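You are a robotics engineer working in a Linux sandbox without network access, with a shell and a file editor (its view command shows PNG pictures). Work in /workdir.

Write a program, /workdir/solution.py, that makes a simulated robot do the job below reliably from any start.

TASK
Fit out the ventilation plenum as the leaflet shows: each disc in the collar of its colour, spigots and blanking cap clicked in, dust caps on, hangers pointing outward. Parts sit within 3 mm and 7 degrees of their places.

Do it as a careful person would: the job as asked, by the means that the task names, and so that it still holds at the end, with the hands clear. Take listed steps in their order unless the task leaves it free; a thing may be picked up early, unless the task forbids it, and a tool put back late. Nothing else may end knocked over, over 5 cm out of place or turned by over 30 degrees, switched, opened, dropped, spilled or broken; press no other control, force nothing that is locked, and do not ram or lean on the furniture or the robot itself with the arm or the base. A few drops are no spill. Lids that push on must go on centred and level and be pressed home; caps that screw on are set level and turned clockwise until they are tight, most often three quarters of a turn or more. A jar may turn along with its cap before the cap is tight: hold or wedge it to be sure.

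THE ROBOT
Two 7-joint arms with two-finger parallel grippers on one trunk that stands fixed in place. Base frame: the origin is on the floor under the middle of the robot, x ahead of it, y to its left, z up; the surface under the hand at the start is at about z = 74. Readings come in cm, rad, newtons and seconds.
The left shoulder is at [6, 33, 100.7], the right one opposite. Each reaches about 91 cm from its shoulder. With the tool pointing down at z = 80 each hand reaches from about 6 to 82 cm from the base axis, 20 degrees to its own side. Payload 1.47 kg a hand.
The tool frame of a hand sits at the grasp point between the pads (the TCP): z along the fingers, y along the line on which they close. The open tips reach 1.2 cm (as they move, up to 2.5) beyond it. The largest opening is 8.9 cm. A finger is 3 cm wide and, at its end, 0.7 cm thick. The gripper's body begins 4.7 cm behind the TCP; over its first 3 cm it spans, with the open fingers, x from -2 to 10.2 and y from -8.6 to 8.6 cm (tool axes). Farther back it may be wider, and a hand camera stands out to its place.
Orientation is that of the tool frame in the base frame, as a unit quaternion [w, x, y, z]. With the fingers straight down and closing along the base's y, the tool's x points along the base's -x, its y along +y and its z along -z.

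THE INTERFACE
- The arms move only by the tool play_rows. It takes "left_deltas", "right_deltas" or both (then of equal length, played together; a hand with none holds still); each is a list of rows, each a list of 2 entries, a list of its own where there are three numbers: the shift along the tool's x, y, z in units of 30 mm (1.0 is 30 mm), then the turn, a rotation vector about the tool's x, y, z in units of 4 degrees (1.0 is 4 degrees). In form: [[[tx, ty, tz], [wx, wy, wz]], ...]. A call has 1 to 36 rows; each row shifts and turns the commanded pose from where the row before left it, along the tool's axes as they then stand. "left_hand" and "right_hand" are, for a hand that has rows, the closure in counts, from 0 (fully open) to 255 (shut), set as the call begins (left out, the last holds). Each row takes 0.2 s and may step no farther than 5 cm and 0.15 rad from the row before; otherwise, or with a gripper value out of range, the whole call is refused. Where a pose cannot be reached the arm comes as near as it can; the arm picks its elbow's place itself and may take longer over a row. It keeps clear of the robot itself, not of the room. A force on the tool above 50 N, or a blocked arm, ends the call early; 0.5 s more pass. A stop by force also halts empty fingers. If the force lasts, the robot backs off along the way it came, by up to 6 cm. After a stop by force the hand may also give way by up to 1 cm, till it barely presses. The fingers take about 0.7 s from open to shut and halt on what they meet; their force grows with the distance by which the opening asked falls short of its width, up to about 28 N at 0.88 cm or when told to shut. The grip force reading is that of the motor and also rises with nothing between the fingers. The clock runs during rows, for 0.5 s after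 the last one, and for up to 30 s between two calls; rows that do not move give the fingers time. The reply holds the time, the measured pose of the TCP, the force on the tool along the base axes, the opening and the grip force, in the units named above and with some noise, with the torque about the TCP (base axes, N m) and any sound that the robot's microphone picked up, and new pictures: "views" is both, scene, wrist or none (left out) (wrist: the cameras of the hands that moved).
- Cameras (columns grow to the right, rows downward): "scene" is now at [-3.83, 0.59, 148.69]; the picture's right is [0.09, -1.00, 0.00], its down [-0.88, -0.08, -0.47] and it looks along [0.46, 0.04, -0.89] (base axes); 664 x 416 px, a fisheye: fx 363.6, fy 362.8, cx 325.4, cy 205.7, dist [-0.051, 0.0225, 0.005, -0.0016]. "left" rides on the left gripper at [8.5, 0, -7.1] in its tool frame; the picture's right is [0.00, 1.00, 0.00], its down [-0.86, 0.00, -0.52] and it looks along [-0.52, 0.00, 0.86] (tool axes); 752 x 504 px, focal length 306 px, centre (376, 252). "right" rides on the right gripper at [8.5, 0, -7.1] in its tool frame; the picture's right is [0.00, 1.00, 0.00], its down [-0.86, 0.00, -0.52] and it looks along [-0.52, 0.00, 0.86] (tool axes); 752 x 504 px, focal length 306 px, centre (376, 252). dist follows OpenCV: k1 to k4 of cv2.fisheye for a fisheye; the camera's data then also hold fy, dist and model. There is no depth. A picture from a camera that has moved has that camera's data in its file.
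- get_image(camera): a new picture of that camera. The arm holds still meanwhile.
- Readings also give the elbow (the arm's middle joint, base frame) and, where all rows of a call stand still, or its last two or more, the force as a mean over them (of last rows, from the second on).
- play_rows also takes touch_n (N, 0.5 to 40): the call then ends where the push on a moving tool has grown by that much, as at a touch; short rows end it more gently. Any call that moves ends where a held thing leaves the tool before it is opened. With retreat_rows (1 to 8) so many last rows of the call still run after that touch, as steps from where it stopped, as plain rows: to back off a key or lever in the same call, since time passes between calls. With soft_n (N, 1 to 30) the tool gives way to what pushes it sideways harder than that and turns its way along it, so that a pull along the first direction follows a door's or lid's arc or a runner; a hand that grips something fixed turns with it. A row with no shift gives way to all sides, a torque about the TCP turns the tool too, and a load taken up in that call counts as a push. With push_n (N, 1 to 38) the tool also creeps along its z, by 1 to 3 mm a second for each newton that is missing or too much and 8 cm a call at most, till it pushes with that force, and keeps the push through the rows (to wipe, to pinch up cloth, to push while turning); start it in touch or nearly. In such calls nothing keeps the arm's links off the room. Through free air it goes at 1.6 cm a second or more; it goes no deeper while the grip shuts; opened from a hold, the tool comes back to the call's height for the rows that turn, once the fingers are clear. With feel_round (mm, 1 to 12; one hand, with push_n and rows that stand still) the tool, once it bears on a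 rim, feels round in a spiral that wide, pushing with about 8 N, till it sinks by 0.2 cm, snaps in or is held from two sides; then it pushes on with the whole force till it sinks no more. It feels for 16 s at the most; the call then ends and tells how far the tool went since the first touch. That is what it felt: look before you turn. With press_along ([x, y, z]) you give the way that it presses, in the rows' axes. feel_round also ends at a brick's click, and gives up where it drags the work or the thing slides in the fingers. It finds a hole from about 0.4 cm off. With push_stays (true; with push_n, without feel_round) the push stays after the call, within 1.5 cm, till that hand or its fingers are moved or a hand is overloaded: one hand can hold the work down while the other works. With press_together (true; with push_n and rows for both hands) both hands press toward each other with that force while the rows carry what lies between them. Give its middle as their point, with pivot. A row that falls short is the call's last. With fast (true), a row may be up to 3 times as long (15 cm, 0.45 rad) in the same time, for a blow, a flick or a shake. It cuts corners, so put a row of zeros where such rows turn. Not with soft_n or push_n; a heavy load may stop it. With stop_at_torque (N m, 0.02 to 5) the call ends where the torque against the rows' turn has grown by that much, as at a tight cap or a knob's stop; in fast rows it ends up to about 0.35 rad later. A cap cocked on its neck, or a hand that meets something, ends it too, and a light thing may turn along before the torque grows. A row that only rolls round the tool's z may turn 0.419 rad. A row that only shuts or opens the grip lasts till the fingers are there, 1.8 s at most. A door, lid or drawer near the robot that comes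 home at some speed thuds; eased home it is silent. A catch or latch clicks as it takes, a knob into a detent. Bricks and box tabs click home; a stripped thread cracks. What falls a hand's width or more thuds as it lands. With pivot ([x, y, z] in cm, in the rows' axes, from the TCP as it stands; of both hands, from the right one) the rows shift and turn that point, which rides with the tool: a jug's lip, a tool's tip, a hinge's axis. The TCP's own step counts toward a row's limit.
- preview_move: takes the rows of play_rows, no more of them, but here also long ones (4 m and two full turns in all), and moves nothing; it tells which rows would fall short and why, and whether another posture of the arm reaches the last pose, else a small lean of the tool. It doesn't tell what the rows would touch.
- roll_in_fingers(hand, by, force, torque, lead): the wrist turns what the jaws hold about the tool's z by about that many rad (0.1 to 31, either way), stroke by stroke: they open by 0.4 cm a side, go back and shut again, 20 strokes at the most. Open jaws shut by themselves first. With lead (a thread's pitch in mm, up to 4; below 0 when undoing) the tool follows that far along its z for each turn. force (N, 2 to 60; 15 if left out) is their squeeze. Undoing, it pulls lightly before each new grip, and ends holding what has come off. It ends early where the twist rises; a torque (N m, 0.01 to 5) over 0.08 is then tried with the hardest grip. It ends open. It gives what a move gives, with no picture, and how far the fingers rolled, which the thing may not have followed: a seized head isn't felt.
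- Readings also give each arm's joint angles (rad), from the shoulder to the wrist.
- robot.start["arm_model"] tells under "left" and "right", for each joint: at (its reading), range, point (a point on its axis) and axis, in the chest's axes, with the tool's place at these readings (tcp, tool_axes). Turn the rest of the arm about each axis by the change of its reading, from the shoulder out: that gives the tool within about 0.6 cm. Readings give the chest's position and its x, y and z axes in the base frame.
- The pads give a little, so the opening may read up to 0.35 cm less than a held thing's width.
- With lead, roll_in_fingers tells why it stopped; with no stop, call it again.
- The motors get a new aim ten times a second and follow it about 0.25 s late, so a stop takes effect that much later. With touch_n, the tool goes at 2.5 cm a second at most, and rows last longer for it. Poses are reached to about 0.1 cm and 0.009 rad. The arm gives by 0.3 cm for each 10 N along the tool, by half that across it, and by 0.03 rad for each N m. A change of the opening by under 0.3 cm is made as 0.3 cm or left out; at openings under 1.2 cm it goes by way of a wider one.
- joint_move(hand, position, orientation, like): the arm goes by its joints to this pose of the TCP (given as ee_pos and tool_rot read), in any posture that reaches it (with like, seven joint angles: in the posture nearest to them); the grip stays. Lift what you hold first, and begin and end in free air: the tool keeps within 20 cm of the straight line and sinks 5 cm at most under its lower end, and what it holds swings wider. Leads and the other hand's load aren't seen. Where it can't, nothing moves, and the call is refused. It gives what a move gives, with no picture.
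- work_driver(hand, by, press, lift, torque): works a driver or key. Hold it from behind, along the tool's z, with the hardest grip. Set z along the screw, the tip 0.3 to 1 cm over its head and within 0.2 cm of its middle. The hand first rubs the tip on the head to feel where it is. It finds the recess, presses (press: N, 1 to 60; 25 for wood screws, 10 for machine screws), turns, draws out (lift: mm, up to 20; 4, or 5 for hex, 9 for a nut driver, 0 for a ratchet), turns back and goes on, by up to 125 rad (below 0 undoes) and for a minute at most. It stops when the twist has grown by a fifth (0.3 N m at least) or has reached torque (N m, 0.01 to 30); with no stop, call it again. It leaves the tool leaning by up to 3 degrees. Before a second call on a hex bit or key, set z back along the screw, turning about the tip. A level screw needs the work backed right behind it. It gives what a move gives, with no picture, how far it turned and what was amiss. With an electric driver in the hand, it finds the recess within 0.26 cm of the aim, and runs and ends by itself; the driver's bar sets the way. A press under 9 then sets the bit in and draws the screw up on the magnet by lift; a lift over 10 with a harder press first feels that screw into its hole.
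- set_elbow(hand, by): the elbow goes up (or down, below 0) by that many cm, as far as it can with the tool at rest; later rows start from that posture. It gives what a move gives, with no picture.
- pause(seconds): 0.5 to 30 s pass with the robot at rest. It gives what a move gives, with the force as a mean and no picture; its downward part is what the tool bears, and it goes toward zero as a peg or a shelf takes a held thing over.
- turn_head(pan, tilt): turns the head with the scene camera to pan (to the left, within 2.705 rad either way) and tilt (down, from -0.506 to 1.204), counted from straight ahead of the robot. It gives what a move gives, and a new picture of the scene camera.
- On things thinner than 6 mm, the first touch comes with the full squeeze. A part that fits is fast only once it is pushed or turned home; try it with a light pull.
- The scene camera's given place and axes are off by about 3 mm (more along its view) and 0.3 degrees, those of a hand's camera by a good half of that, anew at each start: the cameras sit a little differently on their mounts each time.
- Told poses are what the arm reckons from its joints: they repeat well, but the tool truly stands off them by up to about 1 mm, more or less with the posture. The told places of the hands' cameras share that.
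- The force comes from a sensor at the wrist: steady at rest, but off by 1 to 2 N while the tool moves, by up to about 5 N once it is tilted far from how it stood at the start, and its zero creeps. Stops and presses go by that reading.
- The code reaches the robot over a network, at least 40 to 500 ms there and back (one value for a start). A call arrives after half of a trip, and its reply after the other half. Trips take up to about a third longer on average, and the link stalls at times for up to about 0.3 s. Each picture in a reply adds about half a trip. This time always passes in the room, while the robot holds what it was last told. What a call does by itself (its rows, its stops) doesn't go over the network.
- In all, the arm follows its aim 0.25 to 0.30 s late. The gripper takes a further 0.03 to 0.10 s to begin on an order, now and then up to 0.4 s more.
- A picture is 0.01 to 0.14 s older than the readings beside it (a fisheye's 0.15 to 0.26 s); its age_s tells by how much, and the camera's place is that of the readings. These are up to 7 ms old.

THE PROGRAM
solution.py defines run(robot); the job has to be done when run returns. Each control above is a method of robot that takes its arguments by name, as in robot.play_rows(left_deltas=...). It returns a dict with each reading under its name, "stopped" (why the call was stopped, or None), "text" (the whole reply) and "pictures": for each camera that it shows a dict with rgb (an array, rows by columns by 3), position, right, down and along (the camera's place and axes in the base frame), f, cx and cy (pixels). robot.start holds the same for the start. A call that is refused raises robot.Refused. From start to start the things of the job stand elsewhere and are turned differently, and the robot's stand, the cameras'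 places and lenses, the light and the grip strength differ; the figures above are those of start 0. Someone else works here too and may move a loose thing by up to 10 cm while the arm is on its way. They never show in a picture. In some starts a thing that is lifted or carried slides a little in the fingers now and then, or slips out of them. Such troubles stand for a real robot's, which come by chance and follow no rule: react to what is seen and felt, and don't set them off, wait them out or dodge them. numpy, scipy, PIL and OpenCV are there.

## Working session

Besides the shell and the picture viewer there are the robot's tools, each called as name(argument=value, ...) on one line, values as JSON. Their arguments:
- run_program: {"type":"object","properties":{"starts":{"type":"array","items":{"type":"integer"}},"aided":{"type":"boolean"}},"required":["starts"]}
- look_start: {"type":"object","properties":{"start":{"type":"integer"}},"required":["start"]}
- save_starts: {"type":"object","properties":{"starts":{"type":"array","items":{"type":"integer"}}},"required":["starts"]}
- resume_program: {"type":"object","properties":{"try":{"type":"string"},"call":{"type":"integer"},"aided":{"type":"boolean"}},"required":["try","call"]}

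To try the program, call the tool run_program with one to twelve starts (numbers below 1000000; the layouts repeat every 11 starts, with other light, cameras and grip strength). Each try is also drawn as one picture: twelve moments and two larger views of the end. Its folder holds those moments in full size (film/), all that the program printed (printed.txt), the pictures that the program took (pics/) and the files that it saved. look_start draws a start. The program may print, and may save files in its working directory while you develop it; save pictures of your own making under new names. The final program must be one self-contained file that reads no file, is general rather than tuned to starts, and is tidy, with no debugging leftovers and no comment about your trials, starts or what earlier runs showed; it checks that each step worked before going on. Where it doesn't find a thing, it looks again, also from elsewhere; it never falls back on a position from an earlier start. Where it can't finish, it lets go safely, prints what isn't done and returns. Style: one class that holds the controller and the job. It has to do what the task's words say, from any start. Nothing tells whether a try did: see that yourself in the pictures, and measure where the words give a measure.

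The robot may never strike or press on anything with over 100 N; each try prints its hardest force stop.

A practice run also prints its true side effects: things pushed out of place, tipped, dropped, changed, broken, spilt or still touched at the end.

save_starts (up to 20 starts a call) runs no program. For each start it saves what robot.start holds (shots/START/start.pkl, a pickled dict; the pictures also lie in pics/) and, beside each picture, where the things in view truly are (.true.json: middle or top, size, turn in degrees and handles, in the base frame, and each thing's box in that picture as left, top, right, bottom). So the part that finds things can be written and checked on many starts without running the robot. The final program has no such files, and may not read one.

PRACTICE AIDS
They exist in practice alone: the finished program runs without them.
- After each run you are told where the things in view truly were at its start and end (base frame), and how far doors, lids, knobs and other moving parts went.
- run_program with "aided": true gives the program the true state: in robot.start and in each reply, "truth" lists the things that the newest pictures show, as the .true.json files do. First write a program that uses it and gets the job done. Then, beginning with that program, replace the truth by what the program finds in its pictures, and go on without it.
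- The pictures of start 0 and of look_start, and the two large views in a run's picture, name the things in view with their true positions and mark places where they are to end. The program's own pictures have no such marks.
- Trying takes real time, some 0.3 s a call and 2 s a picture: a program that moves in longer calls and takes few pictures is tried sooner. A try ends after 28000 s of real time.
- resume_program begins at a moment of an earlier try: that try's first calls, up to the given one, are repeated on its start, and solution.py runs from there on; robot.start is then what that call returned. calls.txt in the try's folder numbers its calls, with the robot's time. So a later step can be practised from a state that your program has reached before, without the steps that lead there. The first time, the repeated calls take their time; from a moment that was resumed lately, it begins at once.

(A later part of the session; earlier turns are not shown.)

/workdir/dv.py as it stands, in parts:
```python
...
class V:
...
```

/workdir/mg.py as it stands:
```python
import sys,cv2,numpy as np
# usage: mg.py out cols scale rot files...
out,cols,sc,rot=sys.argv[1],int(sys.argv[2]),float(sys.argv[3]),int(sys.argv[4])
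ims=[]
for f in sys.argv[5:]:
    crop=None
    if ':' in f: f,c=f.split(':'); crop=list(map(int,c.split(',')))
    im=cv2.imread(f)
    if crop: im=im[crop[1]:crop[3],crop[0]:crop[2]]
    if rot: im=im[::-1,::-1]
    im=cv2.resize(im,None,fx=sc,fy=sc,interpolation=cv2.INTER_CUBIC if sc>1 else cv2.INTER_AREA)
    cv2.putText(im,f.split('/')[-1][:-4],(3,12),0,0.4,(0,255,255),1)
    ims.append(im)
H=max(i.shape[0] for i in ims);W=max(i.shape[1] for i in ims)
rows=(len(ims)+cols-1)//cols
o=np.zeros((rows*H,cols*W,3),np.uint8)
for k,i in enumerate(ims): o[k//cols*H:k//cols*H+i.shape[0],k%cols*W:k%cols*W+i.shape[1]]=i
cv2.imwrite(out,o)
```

```bash
cd /workdir; for R in $(ls -d runs/* | tail -11); do echo $R $(stat -c %y $R/solution.py | cut -c12-19) $(stat -c %y $R/film.png | cut -c12-19); done; for R in $(ls -d runs/* | tail -11 | head -2); do cut -c1-180 $R/printed.txt; done
```

```text
runs/005_start0 16:01:58 00:00:00
runs/005_start1 16:02:33 00:00:00
runs/005_start10 16:01:58 00:00:00
runs/005_start2 16:02:37 00:00:00
runs/005_start3 16:01:23 00:00:00
runs/005_start4 16:01:23 00:00:00
runs/005_start5 16:02:01 00:00:00
runs/005_start6 16:01:22 00:00:00
runs/005_start7 16:01:20 00:00:00
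runs/005_start8 16:02:33 00:00:00
runs/005_start9 16:02:01 00:00:00
left jm [ 44.39  48.   105.53] err [ 0.01  0.01 -0.06] 0.26 F [0.0, -0.2, 0.2] q [-0.4  -0.59 -0.06  2.51  0.3   0.75 -0.63] [-0.4  -0.59 -0.06  2.51  0.3   0.75 -0.63] t 3.1
right jm [ 44.39 -20.   105.53] err [-0.04 -0.03  0.02] 0.18 F [0.0, 0.0, 0.2] q [ 0.35 -0.62  0.05  2.54 -0.26  0.74  0.55] [ 0.32 -0.63  0.07  2.54 -0.24  0.74  0.53] t 7.3
left mv 4 [ 52.39  20.   105.53] err [ 0.07 -0.02  0.  ] 0.43 w 8.88 q [-0.41 -0.45  0.66  2.34  0.21  0.64  0.16] t 9.8
left mv 5 [ 32.39  54.   103.53] err [0.05 0.12 0.08] 0.18 w 8.88 q [-0.47 -0.85 -0.35  2.66  0.13  0.9  -0.82] t 12.0
right mv 5 [ 52.39   2.   105.53] err [-0.06 -0.03  0.06] 0.26 w 8.88 q [ 0.3   0.06  0.46  1.89 -0.52  0.86  1.04] t 12.0
right mv 4 [ 32.39 -24.   103.53] err [0.03 0.01 0.14] 0.34 w 8.88 q [ 0.44 -1.19  0.05  2.84 -0.22  1.01  0.55] t 14.9
right mv 20 [ 66.6 -22.2  86.3] err [-0.01  0.1  -0.18] 0.18 w 5.8 q [ 0.21  0.59 -0.04  1.52  0.03  1.02  1.31] t 20.0
left mv 20 [ 40.    -3.47 106.6 ] err [-0.1  -0.    0.05] 0.37 w 8.88 q [-0.23 -0.35  0.67  2.32  1.41  1.1   1.29] t 20.0
right go [ 66.6 -22.2  77.3] err [-0.08  0.01  0.05] 0.16 F [0.1, -0.2, 0.2] w 5.8 q [ 0.21  0.72 -0.04  1.58  0.04  0.84  1.3 ] t 22.2
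right grip 255 4.0 28.0 25.4
right go [ 66.6 -22.2  95.3] err [-0.01 -0.04 -0.17] 0.16 F [0.0, -0.3, -0.7] w 4.0 q [ 0.22  0.52 -0.06  1.38  0.03  1.24  1.31] t 28.2
right mv 20 [ 40. -12. 104.] err [-0.05 -0.01 -0.04] 0.16 w 4.0 q [ 0.34 -0.27  0.19  2.11  0.05  1.3  -1.06] t 33.1
right mv 12 [ 40. -12. 104.] err [-0.07 -0.01 -0.04] 0.36 w 4.0 q [ 0.15 -0.29  0.35  2.11  0.1   1.31  0.46] t 36.8
right mv 6 [ 40. -12. 110.] err [-0.01  0.    0.05] 0.21 w 4.0 q [ 0.04 -0.29  0.43  1.93  0.12  1.48  1.23] t 39.1
right mv 8 [ 66.6 -22.2  92.3] err [0.02 0.01 0.03] 0.29 w 4.0 q [-0.03  0.55  0.27  1.44 -0.15  1.18  1.41] t 41.9
right go [ 66.6 -22.2  78.3] err [ 0.05 -0.12  0.09] 0.15 F [0.4, 0.1, 0.0] w 4.0 q [-0.    0.72  0.22  1.58 -0.19  0.86  1.44] t 43.4
STOP stopped in row 5 (right hand): the force on the tool changed by as much as was asked; the commanded pose now lies on the row's line, as far along as the tool got
right go [ 66.6 -22.2  76.3] err [0.   0.03 1.07] 0.19 F [0.1, -0.2, 0.4] w 4.0 q [ 0.    0.74  0.22  1.58 -0.19  0.85  1.44] t 45.1
right grip 90 5.73 0.1 46.2
right go [ 66.6 -22.2  95.3] err [-0.07  0.09  0.03] 0.16 F [0.1, -0.1, 0.5] w 5.73 q [ 0.01  0.52  0.23  1.38 -0.12  1.25  1.4 ] t 48.0
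right mv 9 [ 58.  -28.5  86.2] err [ 0.06 -0.1   0.01] 0.28 w 3.63 q [-0.26  0.31  0.37  1.98 -0.15  0.87  0.19] t 50.7
left mv 9 [ 40.    -3.47 106.6 ] err [ 0.01 -0.    0.04] 0.36 w 8.88 q [-0.23 -0.35  0.67  2.32  1.41  1.1   1.29] t 50.7
right go [ 58.  -28.5  77.2] err [-0.05  0.02  0.02] 0.16 F [-0.1, 0.0, 0.4] w 3.63 q [-0.25  0.49  0.34  2.03 -0.26  0.66  0.26] t 52.9
right grip 255 1.24 28.3 55.4
right go [ 58.  -28.5  95.2] err [-0.01 -0.04 -0.1 ] 0.11 F [0.3, -0.1, -0.3] w 1.24 q [-0.29  0.2   0.41  1.86 -0.09  1.1   0.15] t 57.5
right mv 12 [ 40. -12. 104.] err [ 0.03 -0.01  0.  ] 0.18 w 1.24 q [-0.08 -0.32  0.55  2.1   0.17  1.32 -1.17] t 60.6
right mv 12 [ 40. -12. 104.] err [ 0.04  0.02 -0.03] 0.2 w 1.24 q [-0.34 -0.39  0.76  2.1   0.27  1.34  0.32] t 64.4
right mv 6 [ 40. -12. 110.] err [0.02 0.03 0.12] 0.12 w 1.24 q [-0.52 -0.44  0.84  1.92  0.32  1.53  1.04] t 66.8
right mv 7 [ 58.  -28.5  92.2] err [ 0.15  0.03 -0.06] 0.26 w 1.24 q [-0.58  0.29  0.73  1.9  -0.22  1.04  0.24] t 69.2
right go [ 58.  -28.5  78.2] err [-0.04  0.    0.02] 0.23 F [0.2, 0.0, 0.4] w 1.24 q [-0.5   0.53  0.61  2.02 -0.46  0.73  0.39] t 70.8
STOP stopped in row 5 (right hand): the force on the tool changed by as much as was asked; the commanded pose now lies on the row's line, as far along as the tool got
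right go [ 58.  -28.5  76.2] err [ 0.02 -0.04  0.98] 0.16 F [-0.1, 0.0, 0.5] w 1.24 q [-0.48  0.56  0.6   2.01 -0.47  0.71  0.4 ] t 72.5
right grip 150 3.61 0.0 73.6
right go [ 58.  -28.5  95.2] err [-0.05 -0.11  0.  ] 0.11 F [0.1, -0.5, -0.1] w 3.61 q [-0.58  0.24  0.73  1.86 -0.18  1.11  0.21] t 75.3
left jm [ 62.39  28.   105.53] err [-0.01  0.01  0.  ] 0.2 F [-0.2, -0.2, -0.3] q [ 0.1  -0.07  0.    2.08 -0.09  0.59  0.16] [ 0.28 -0.08 -0.18  2.08 -0.12  0.59  0.19] t 3.9
right jm [ 62.39 -40.   105.53] err [-0.02  0.04 -0.01] 0.0 F [0.1, 0.2, 0.4] q [-0.14 -0.06 -0.    2.07  0.13  0.6  -0.23] [-0.24 -0.06  0.09  2.07  0.14  0.6  -0.24] t 8.3
left mv 4 [ 70.39   0.   105.53] err [0.05 0.03 0.11] 0.18 w 8.87 q [ 0.55  0.54 -0.    1.24 -0.34  0.92  0.69] t 11.4
left mv 5 [ 50.39  34.   103.53] err [ 0.08 -0.08 -0.28] 0.57 w 8.87 q [ 0.32 -0.5  -0.33  2.51 -0.26  0.57  0.17] t 14.8
right mv 5 [ 70.39 -18.   105.53] err [ 0.09 -0.11  0.1 ] 0.26 w 8.87 q [ 0.12  0.26  0.16  1.67 -0.27  0.7   0.42] t 14.8
right mv 4 [ 50.39 -44.   103.53] err [-0.12 -0.08  0.11] 0.16 w 8.87 q [-0.09 -0.44 -0.18  2.46  0.12  0.58 -0.36] t 18.0
left mv 20 [46.7 27.5 88.2] err [-0.11  0.15 -0.1 ] 0.2 w 8.87 q [ 0.43 -0.08 -0.3   2.4  -0.04  0.82  0.16] t 24.6
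right mv 20 [ 40.     3.47 106.6 ] err [ 0.01  0.   -0.12] 0.57 w 8.87 q [ 0.25 -0.27  0.26  2.33  1.3   0.95  1.33] t 24.6
left go [46.7 27.5 79.2] err [0.03 0.05 0.01] 0.11 F [0.0, -0.1, -0.2] w 8.87 q [ 0.42  0.14 -0.28  2.46  0.07  0.55  0.09] t 27.3
left grip 255 5.52 27.5 30.0
left go [46.7 27.5 97.2] err [-0.05  0.02  0.03] 0.11 F [0.2, -0.2, -0.7] w 5.52 q [ 0.41 -0.21 -0.26  2.24 -0.06  1.1   0.18] t 32.7
left mv 12 [ 40.  12. 104.] err [ 0.04 -0.1  -0.01] 0.18 w 5.52 q [ 0.76 -0.27 -0.18  2.11 -0.05  1.3  -0.97] t 36.1
left mv 12 [ 40.  12. 104.] err [ 0.01  0.12 -0.05] 0.0 w 5.49 q [ 0.55 -0.27  0.    2.11  0.    1.3   0.55] t 40.8
left mv 6 [ 40.  12. 110.] err [ 0.04 -0.06  0.01] 0.48 w 5.49 q [ 0.51 -0.25  0.04  1.92  0.01  1.48  1.33] t 43.7
left mv 6 [46.7 27.5 94.2] err [-0.02 -0.05  0.  ] 0.49 w 5.49 q [ 0.42 -0.18 -0.28  2.3  -0.05  1.01  0.18] t 46.6
left go [46.7 27.5 80.2] err [ 0.    0.02 -0.12] 0.0 F [0.0, 0.0, -0.6] w 5.49 q [ 0.41  0.11 -0.27  2.46  0.06  0.58  0.09] t 48.5
STOP stopped in row 3 (left hand): the force on the tool changed by as much as was asked; the commanded pose now lies on the row's line, as far along as the tool got
left go [46.7 27.5 78.2] err [0.02 0.   1.38] 0.0 F [0.2, 0.1, -0.3] w 5.49 q [ 0.41  0.12 -0.27  2.46  0.07  0.56  0.08] t 50.1
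left grip 0 8.87 0.1 51.7
left go [46.7 27.5 97.2] err [-0.06  0.01 -0.02] 0.11 F [0.2, 0.0, -0.4] w 8.87 q [ 0.4  -0.21 -0.25  2.24 -0.05  1.1   0.18] t 53.6
left mv 10 [66.1 37.5 86.8] err [ 0.03 -0.13 -0.03] 0.23 w 3.69 q [ 0.14  0.56 -0.26  1.59  0.16  1.02 -1.54] t 57.5
right mv 10 [ 40.     3.47 106.6 ] err [ 0.    0.13 -0.04] 0.35 w 8.87 q [ 0.25 -0.27  0.27  2.33  1.3   0.94  1.33] t 57.5
left go [66.1 37.5 77.8] err [0.06 0.02 0.14] 0.0 F [-0.1, 0.3, 2.5] w 3.69 q [ 0.11  0.69 -0.22  1.65  0.19  0.83 -1.56] t 60.2
left grip 255 0.81 27.1 62.5
left go [66.1 37.5 95.8] err [-0.04  0.09 -0.63] 0.58 F [0.2, -0.1, -0.6] w 0.81 q [ 0.1   0.48 -0.24  1.46  0.12  1.22 -1.51] t 65.9
left mv 9 [ 40.  12. 104.] err [-0.04 -0.05 -0.05] 0.26 w 0.81 q [ 0.53 -0.26  0.02  2.1   0.01  1.31 -1.02] t 68.8
left mv 12 [ 40.  12. 104.] err [ 0.01 -0.04 -0.07] 0.43 w 0.81 q [ 0.34 -0.28  0.19  2.11  0.05  1.3   0.51] t 73.6
left mv 6 [ 40.  12. 110.] err [0.03 0.01 0.02] 0.42 w 0.81 q [ 0.24 -0.27  0.26  1.93  0.08  1.48  1.26] t 76.5
left mv 16 [66.1 37.5 92.8] err [-0.12  0.08  0.09] 0.25 w 0.81 q [-0.08  0.48  0.    1.51 -0.    1.15 -1.43] t 81.3
left go [66.1 37.5 78.8] err [ 0.05 -0.01  0.28] 0.34 F [-1.7, -1.2, 5.6] w 0.81 q [-0.08  0.65  0.01  1.65 -0.02  0.84 -1.42] t 83.1
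STOP stopped in row 2 (left hand): the force on the tool changed by as much as was asked; the commanded pose now lies on the row's line, as far along as the tool got
left go [66.1 37.5 76.8] err [-0.01  0.02  2.28] 0.28 F [0.2, -0.1, 0.3] w 0.81 q [-0.08  0.65  0.01  1.65 -0.02  0.84 -1.42] t 84.5
left grip 150 3.69 0.1 86.1
left go [66.1 37.5 95.8] err [0.09 0.04 0.02] 0.3 F [-0.2, 0.0, -0.3] w 3.69 q [-0.09  0.47  0.03  1.44 -0.02  1.24 -1.42] t 88.2
```

```bash
cd /workdir; A=runs/005_start0; B=runs/005_start1; C=runs/005_start2; K=276,130,476,330; python3 mg.py v/a.png 4 2.4 1 $A/hang_a.png:$K $A/hang_b.png:$K $A/disc_a.png:$K $A/disc_b.png:$K $B/spig_a.png:$K $B/spig_b.png:$K $B/black_a.png:$K $B/black_b.png:$K $C/cap_a.png:$K $C/cap_b.png:$K $A/hang_c.png:276,250,476,450 $C/cap_c.png:276,250,476,450; K=226,170,526,450;  python3 mg.py v/b.png 5 1.2 0 $A/hang_own.png:$K $A/disc_own.png:$K $B/spig_own.png:$K $B/black_own.png:$K $C/cap_own.png:$K $A/hang_pre.png:$K $A/disc_pre.png:$K $B/spig_pre.png:$K $B/black_pre.png:$K $C/cap_pre.png:$K
```

```text
(no output)
```

View /workdir/v/a.png

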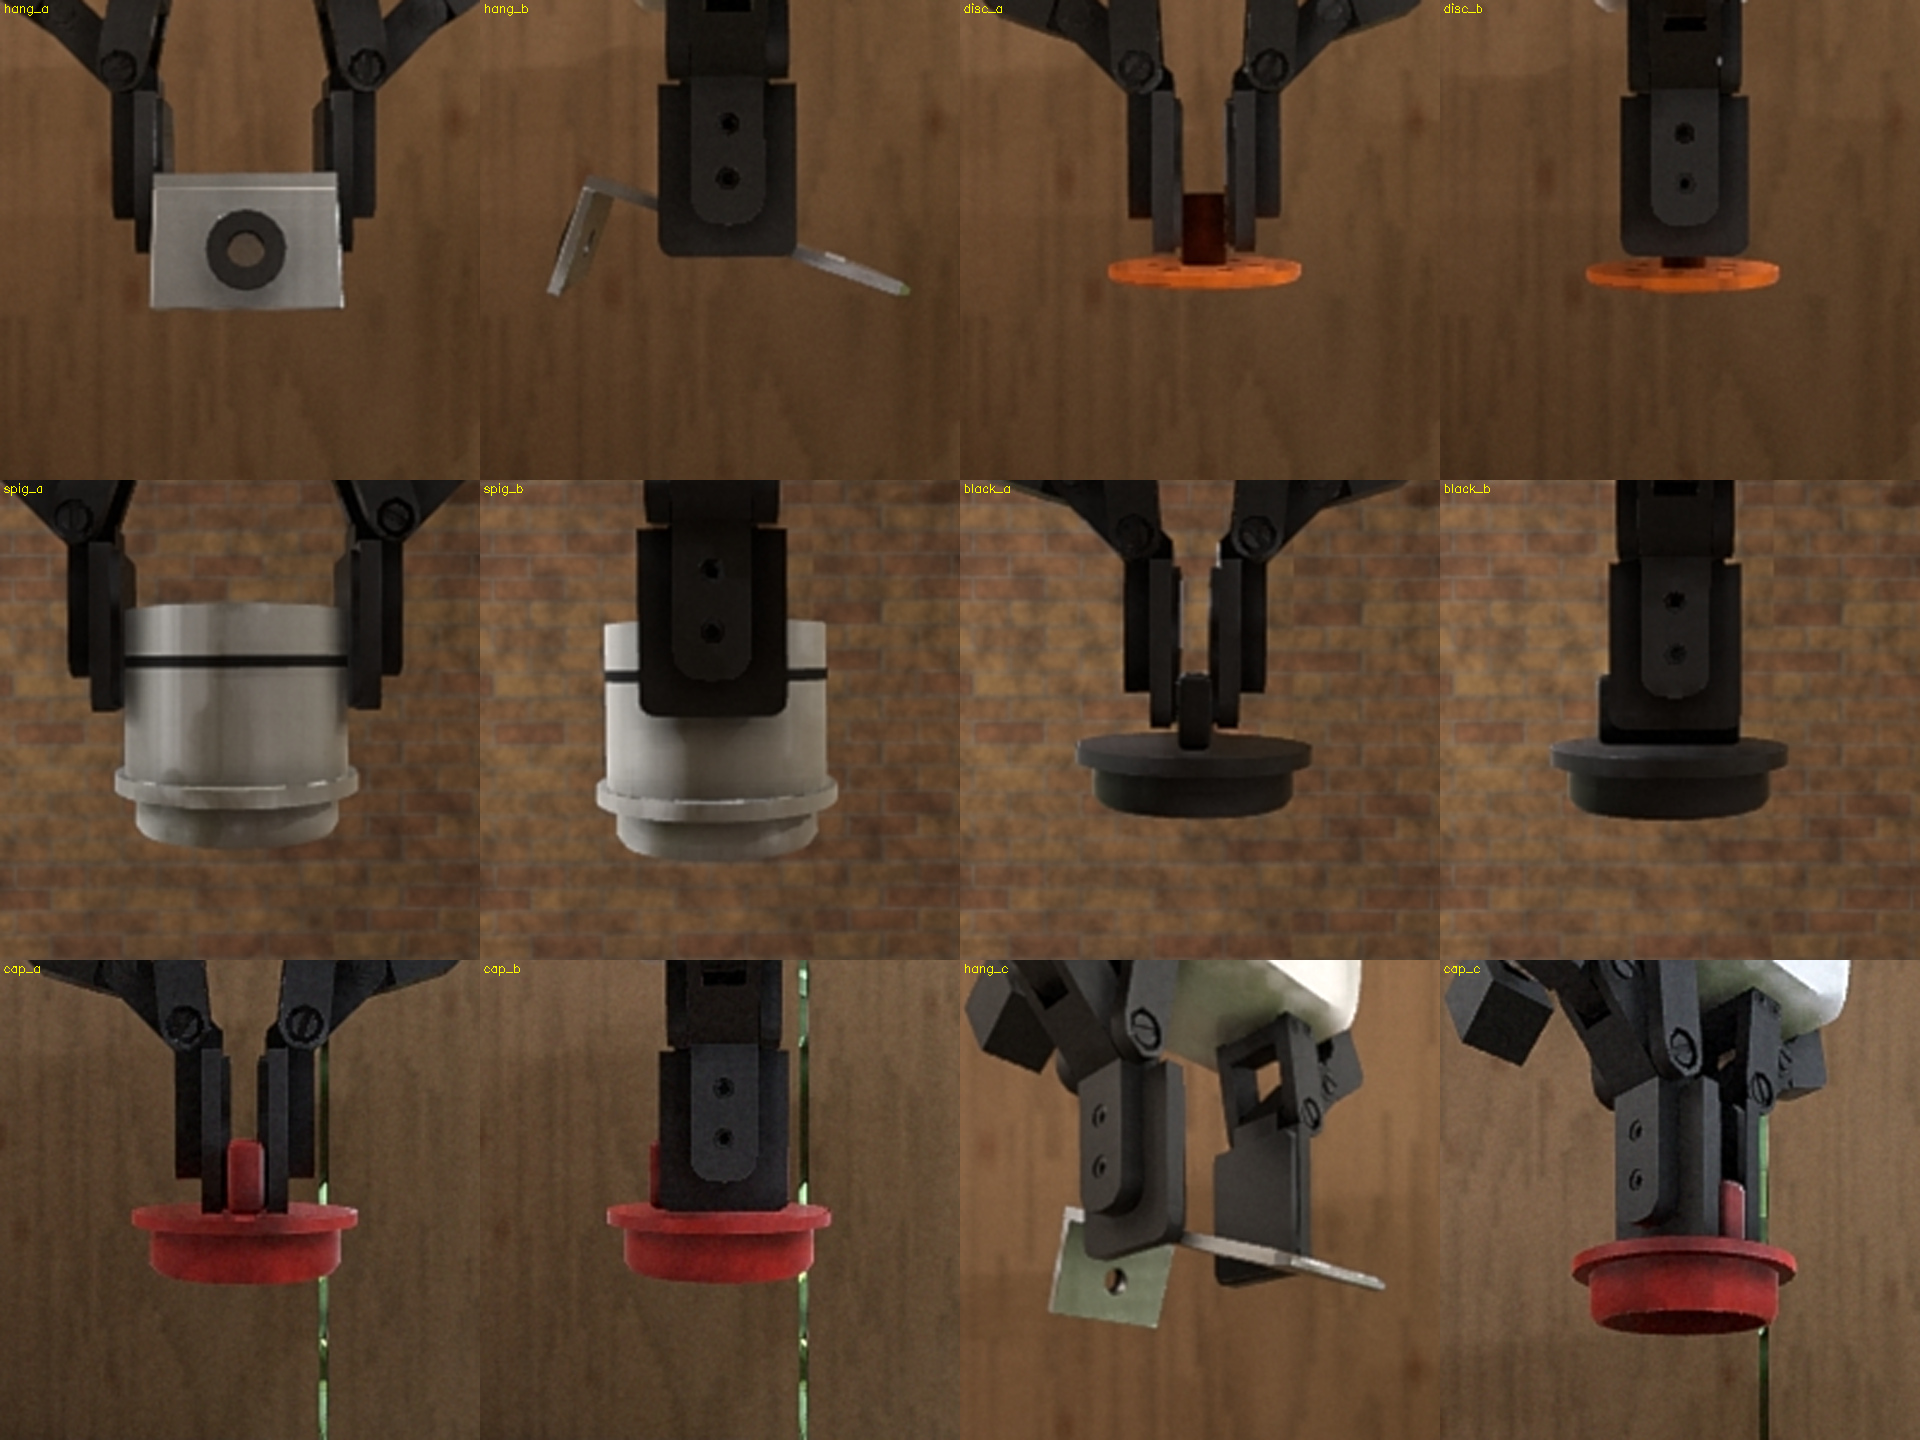

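View /workdir/v/b.png

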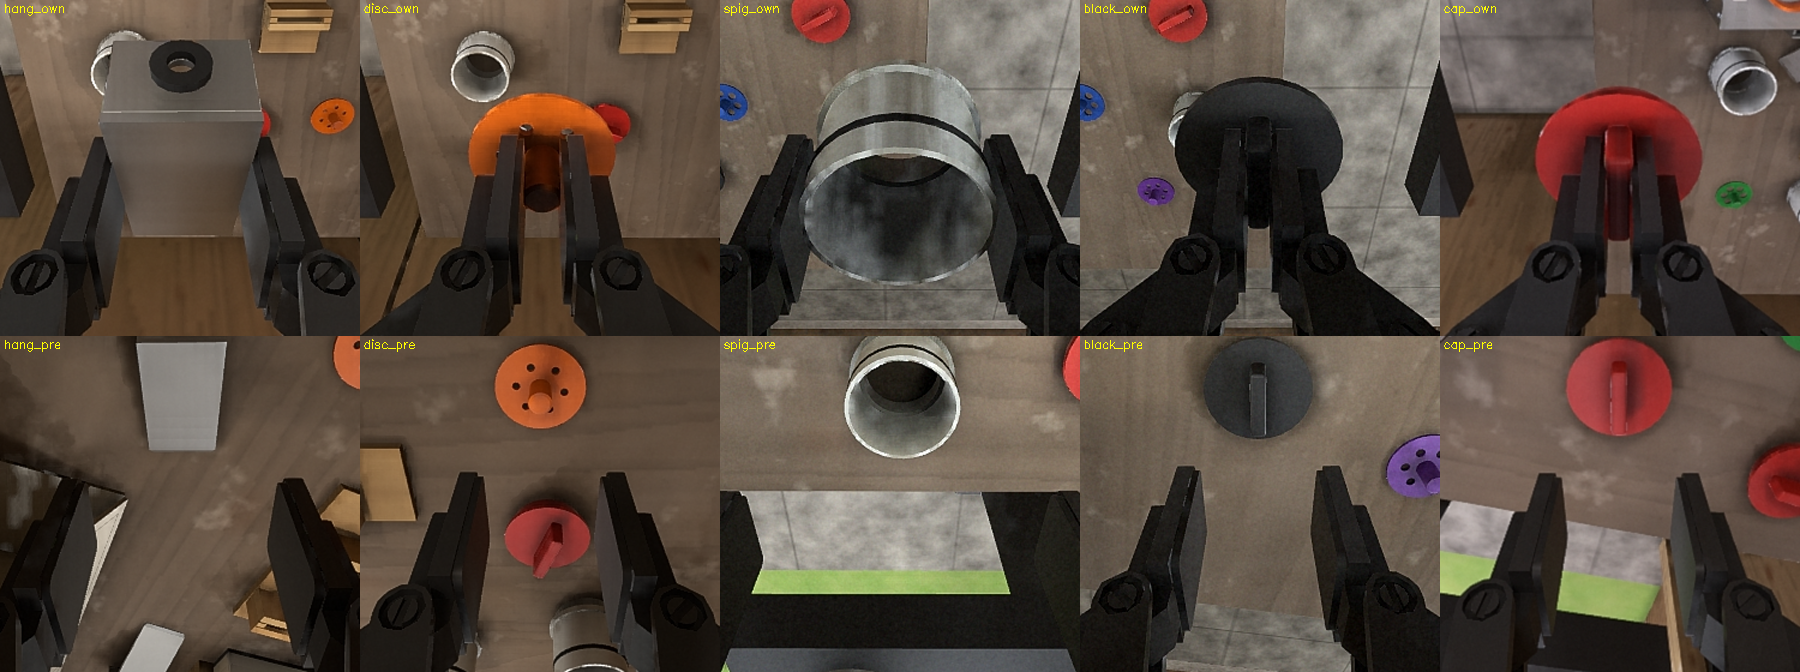

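```bash
cd /workdir; F=""; for s in 0 1 2 3 4 5 6 7 8 9 10; do F="$F runs/005_start$s/s_r1.png:150,60,680,380"; done; python3 mg.py v/a.png 3 1.2 0 $F runs/005_start10/s_l1.png:150,60,680,380
```

```text
(no output)
```

View /workdir/v/a.png

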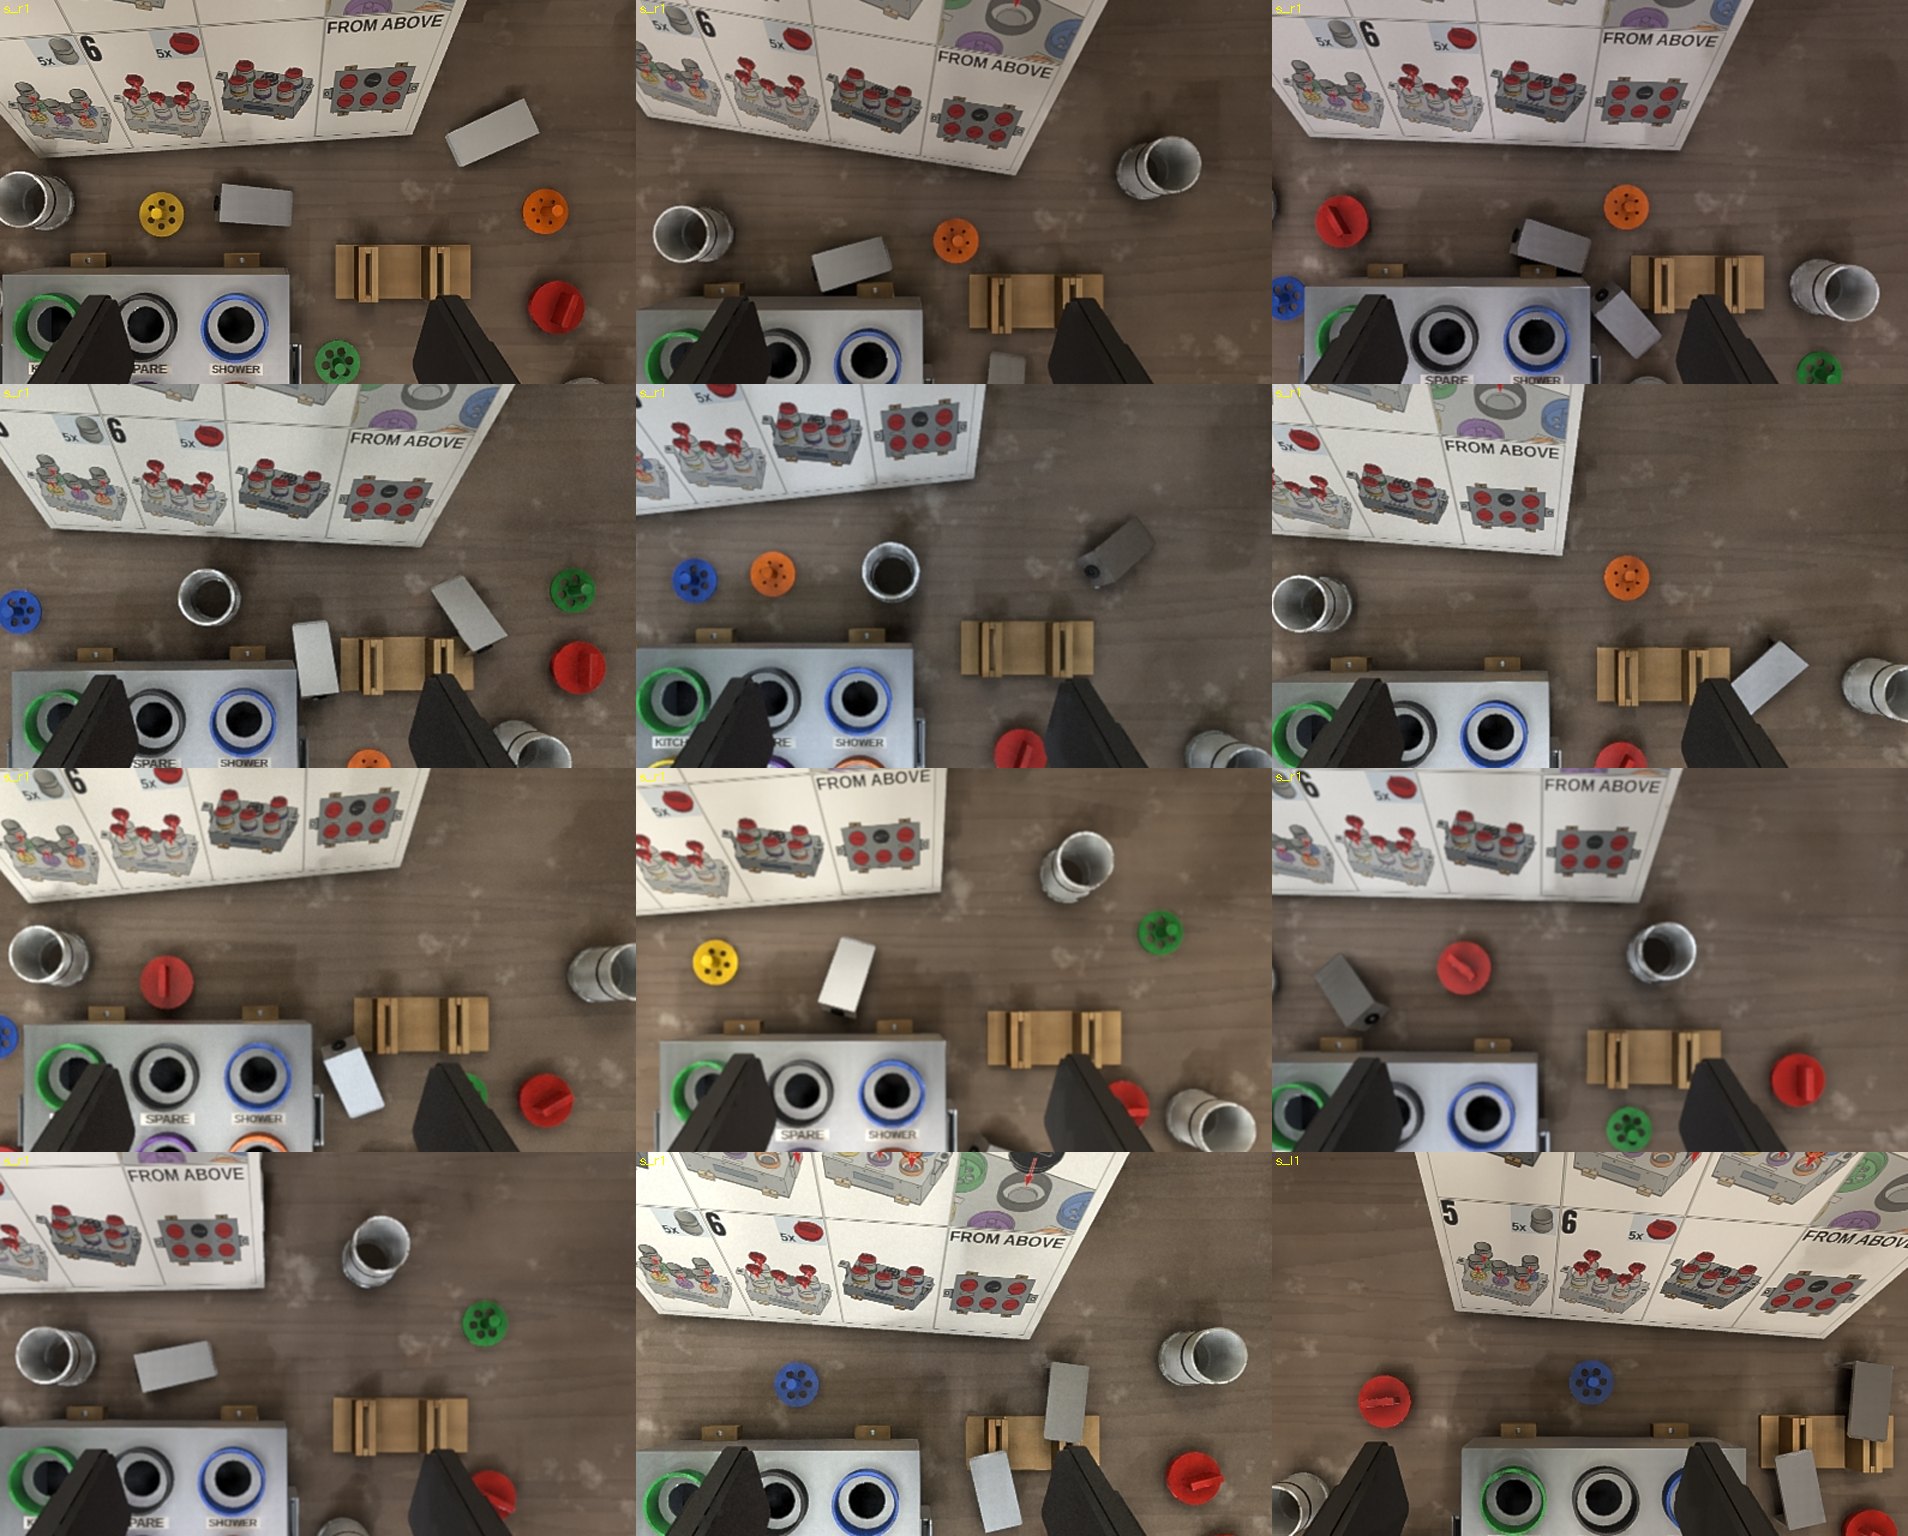

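```bash
cd /workdir; python3 - <<'E'
from dv import *
ims=[]
for s,n in [(4,'s_r1'),(4,'s_r0'),(4,'s_r2'),(8,'s_r1'),(8,'s_r0'),(1,'s_r0'),(6,'s_r0'),(7,'s_r2'),(9,'s_r0'),(10,'s_r0'),(2,'s_r0'),(3,'s_r0')]:
    v=V(f'runs/005_start{s}/{n}.pkl');im=cv2.GaussianBlur(v.rgb.astype(np.float32),(0,0),1.0)
    l=np.log(im+4);c=l[...,0]-l[...,2]
    m=np.median(c[50:300,200:600])
    g=np.clip((c-m)*500+160,0,255).astype(np.uint8)
    ims.append(np.hstack([v.rgb[60:400,140:600],np.dstack([g]*3)[60:400,140:600]]));print(s,m)
o=np.vstack([np.hstack(ims[i:i+2]) for i in range(0,12,2)])
cv2.imwrite('v/a.png',cv2.resize(o[:,:,::-1],None,fx=.9,fy=.9,interpolation=cv2.INTER_AREA))
E
```

```text
4 0.18392086
4 0.20675421
4 0.22108793
8 0.24198484
8 0.27599907
1 0.37863255
6 0.32790947
7 0.3756678
9 0.30297208
10 0.3242445
2 0.29641247
3 0.29035854
```

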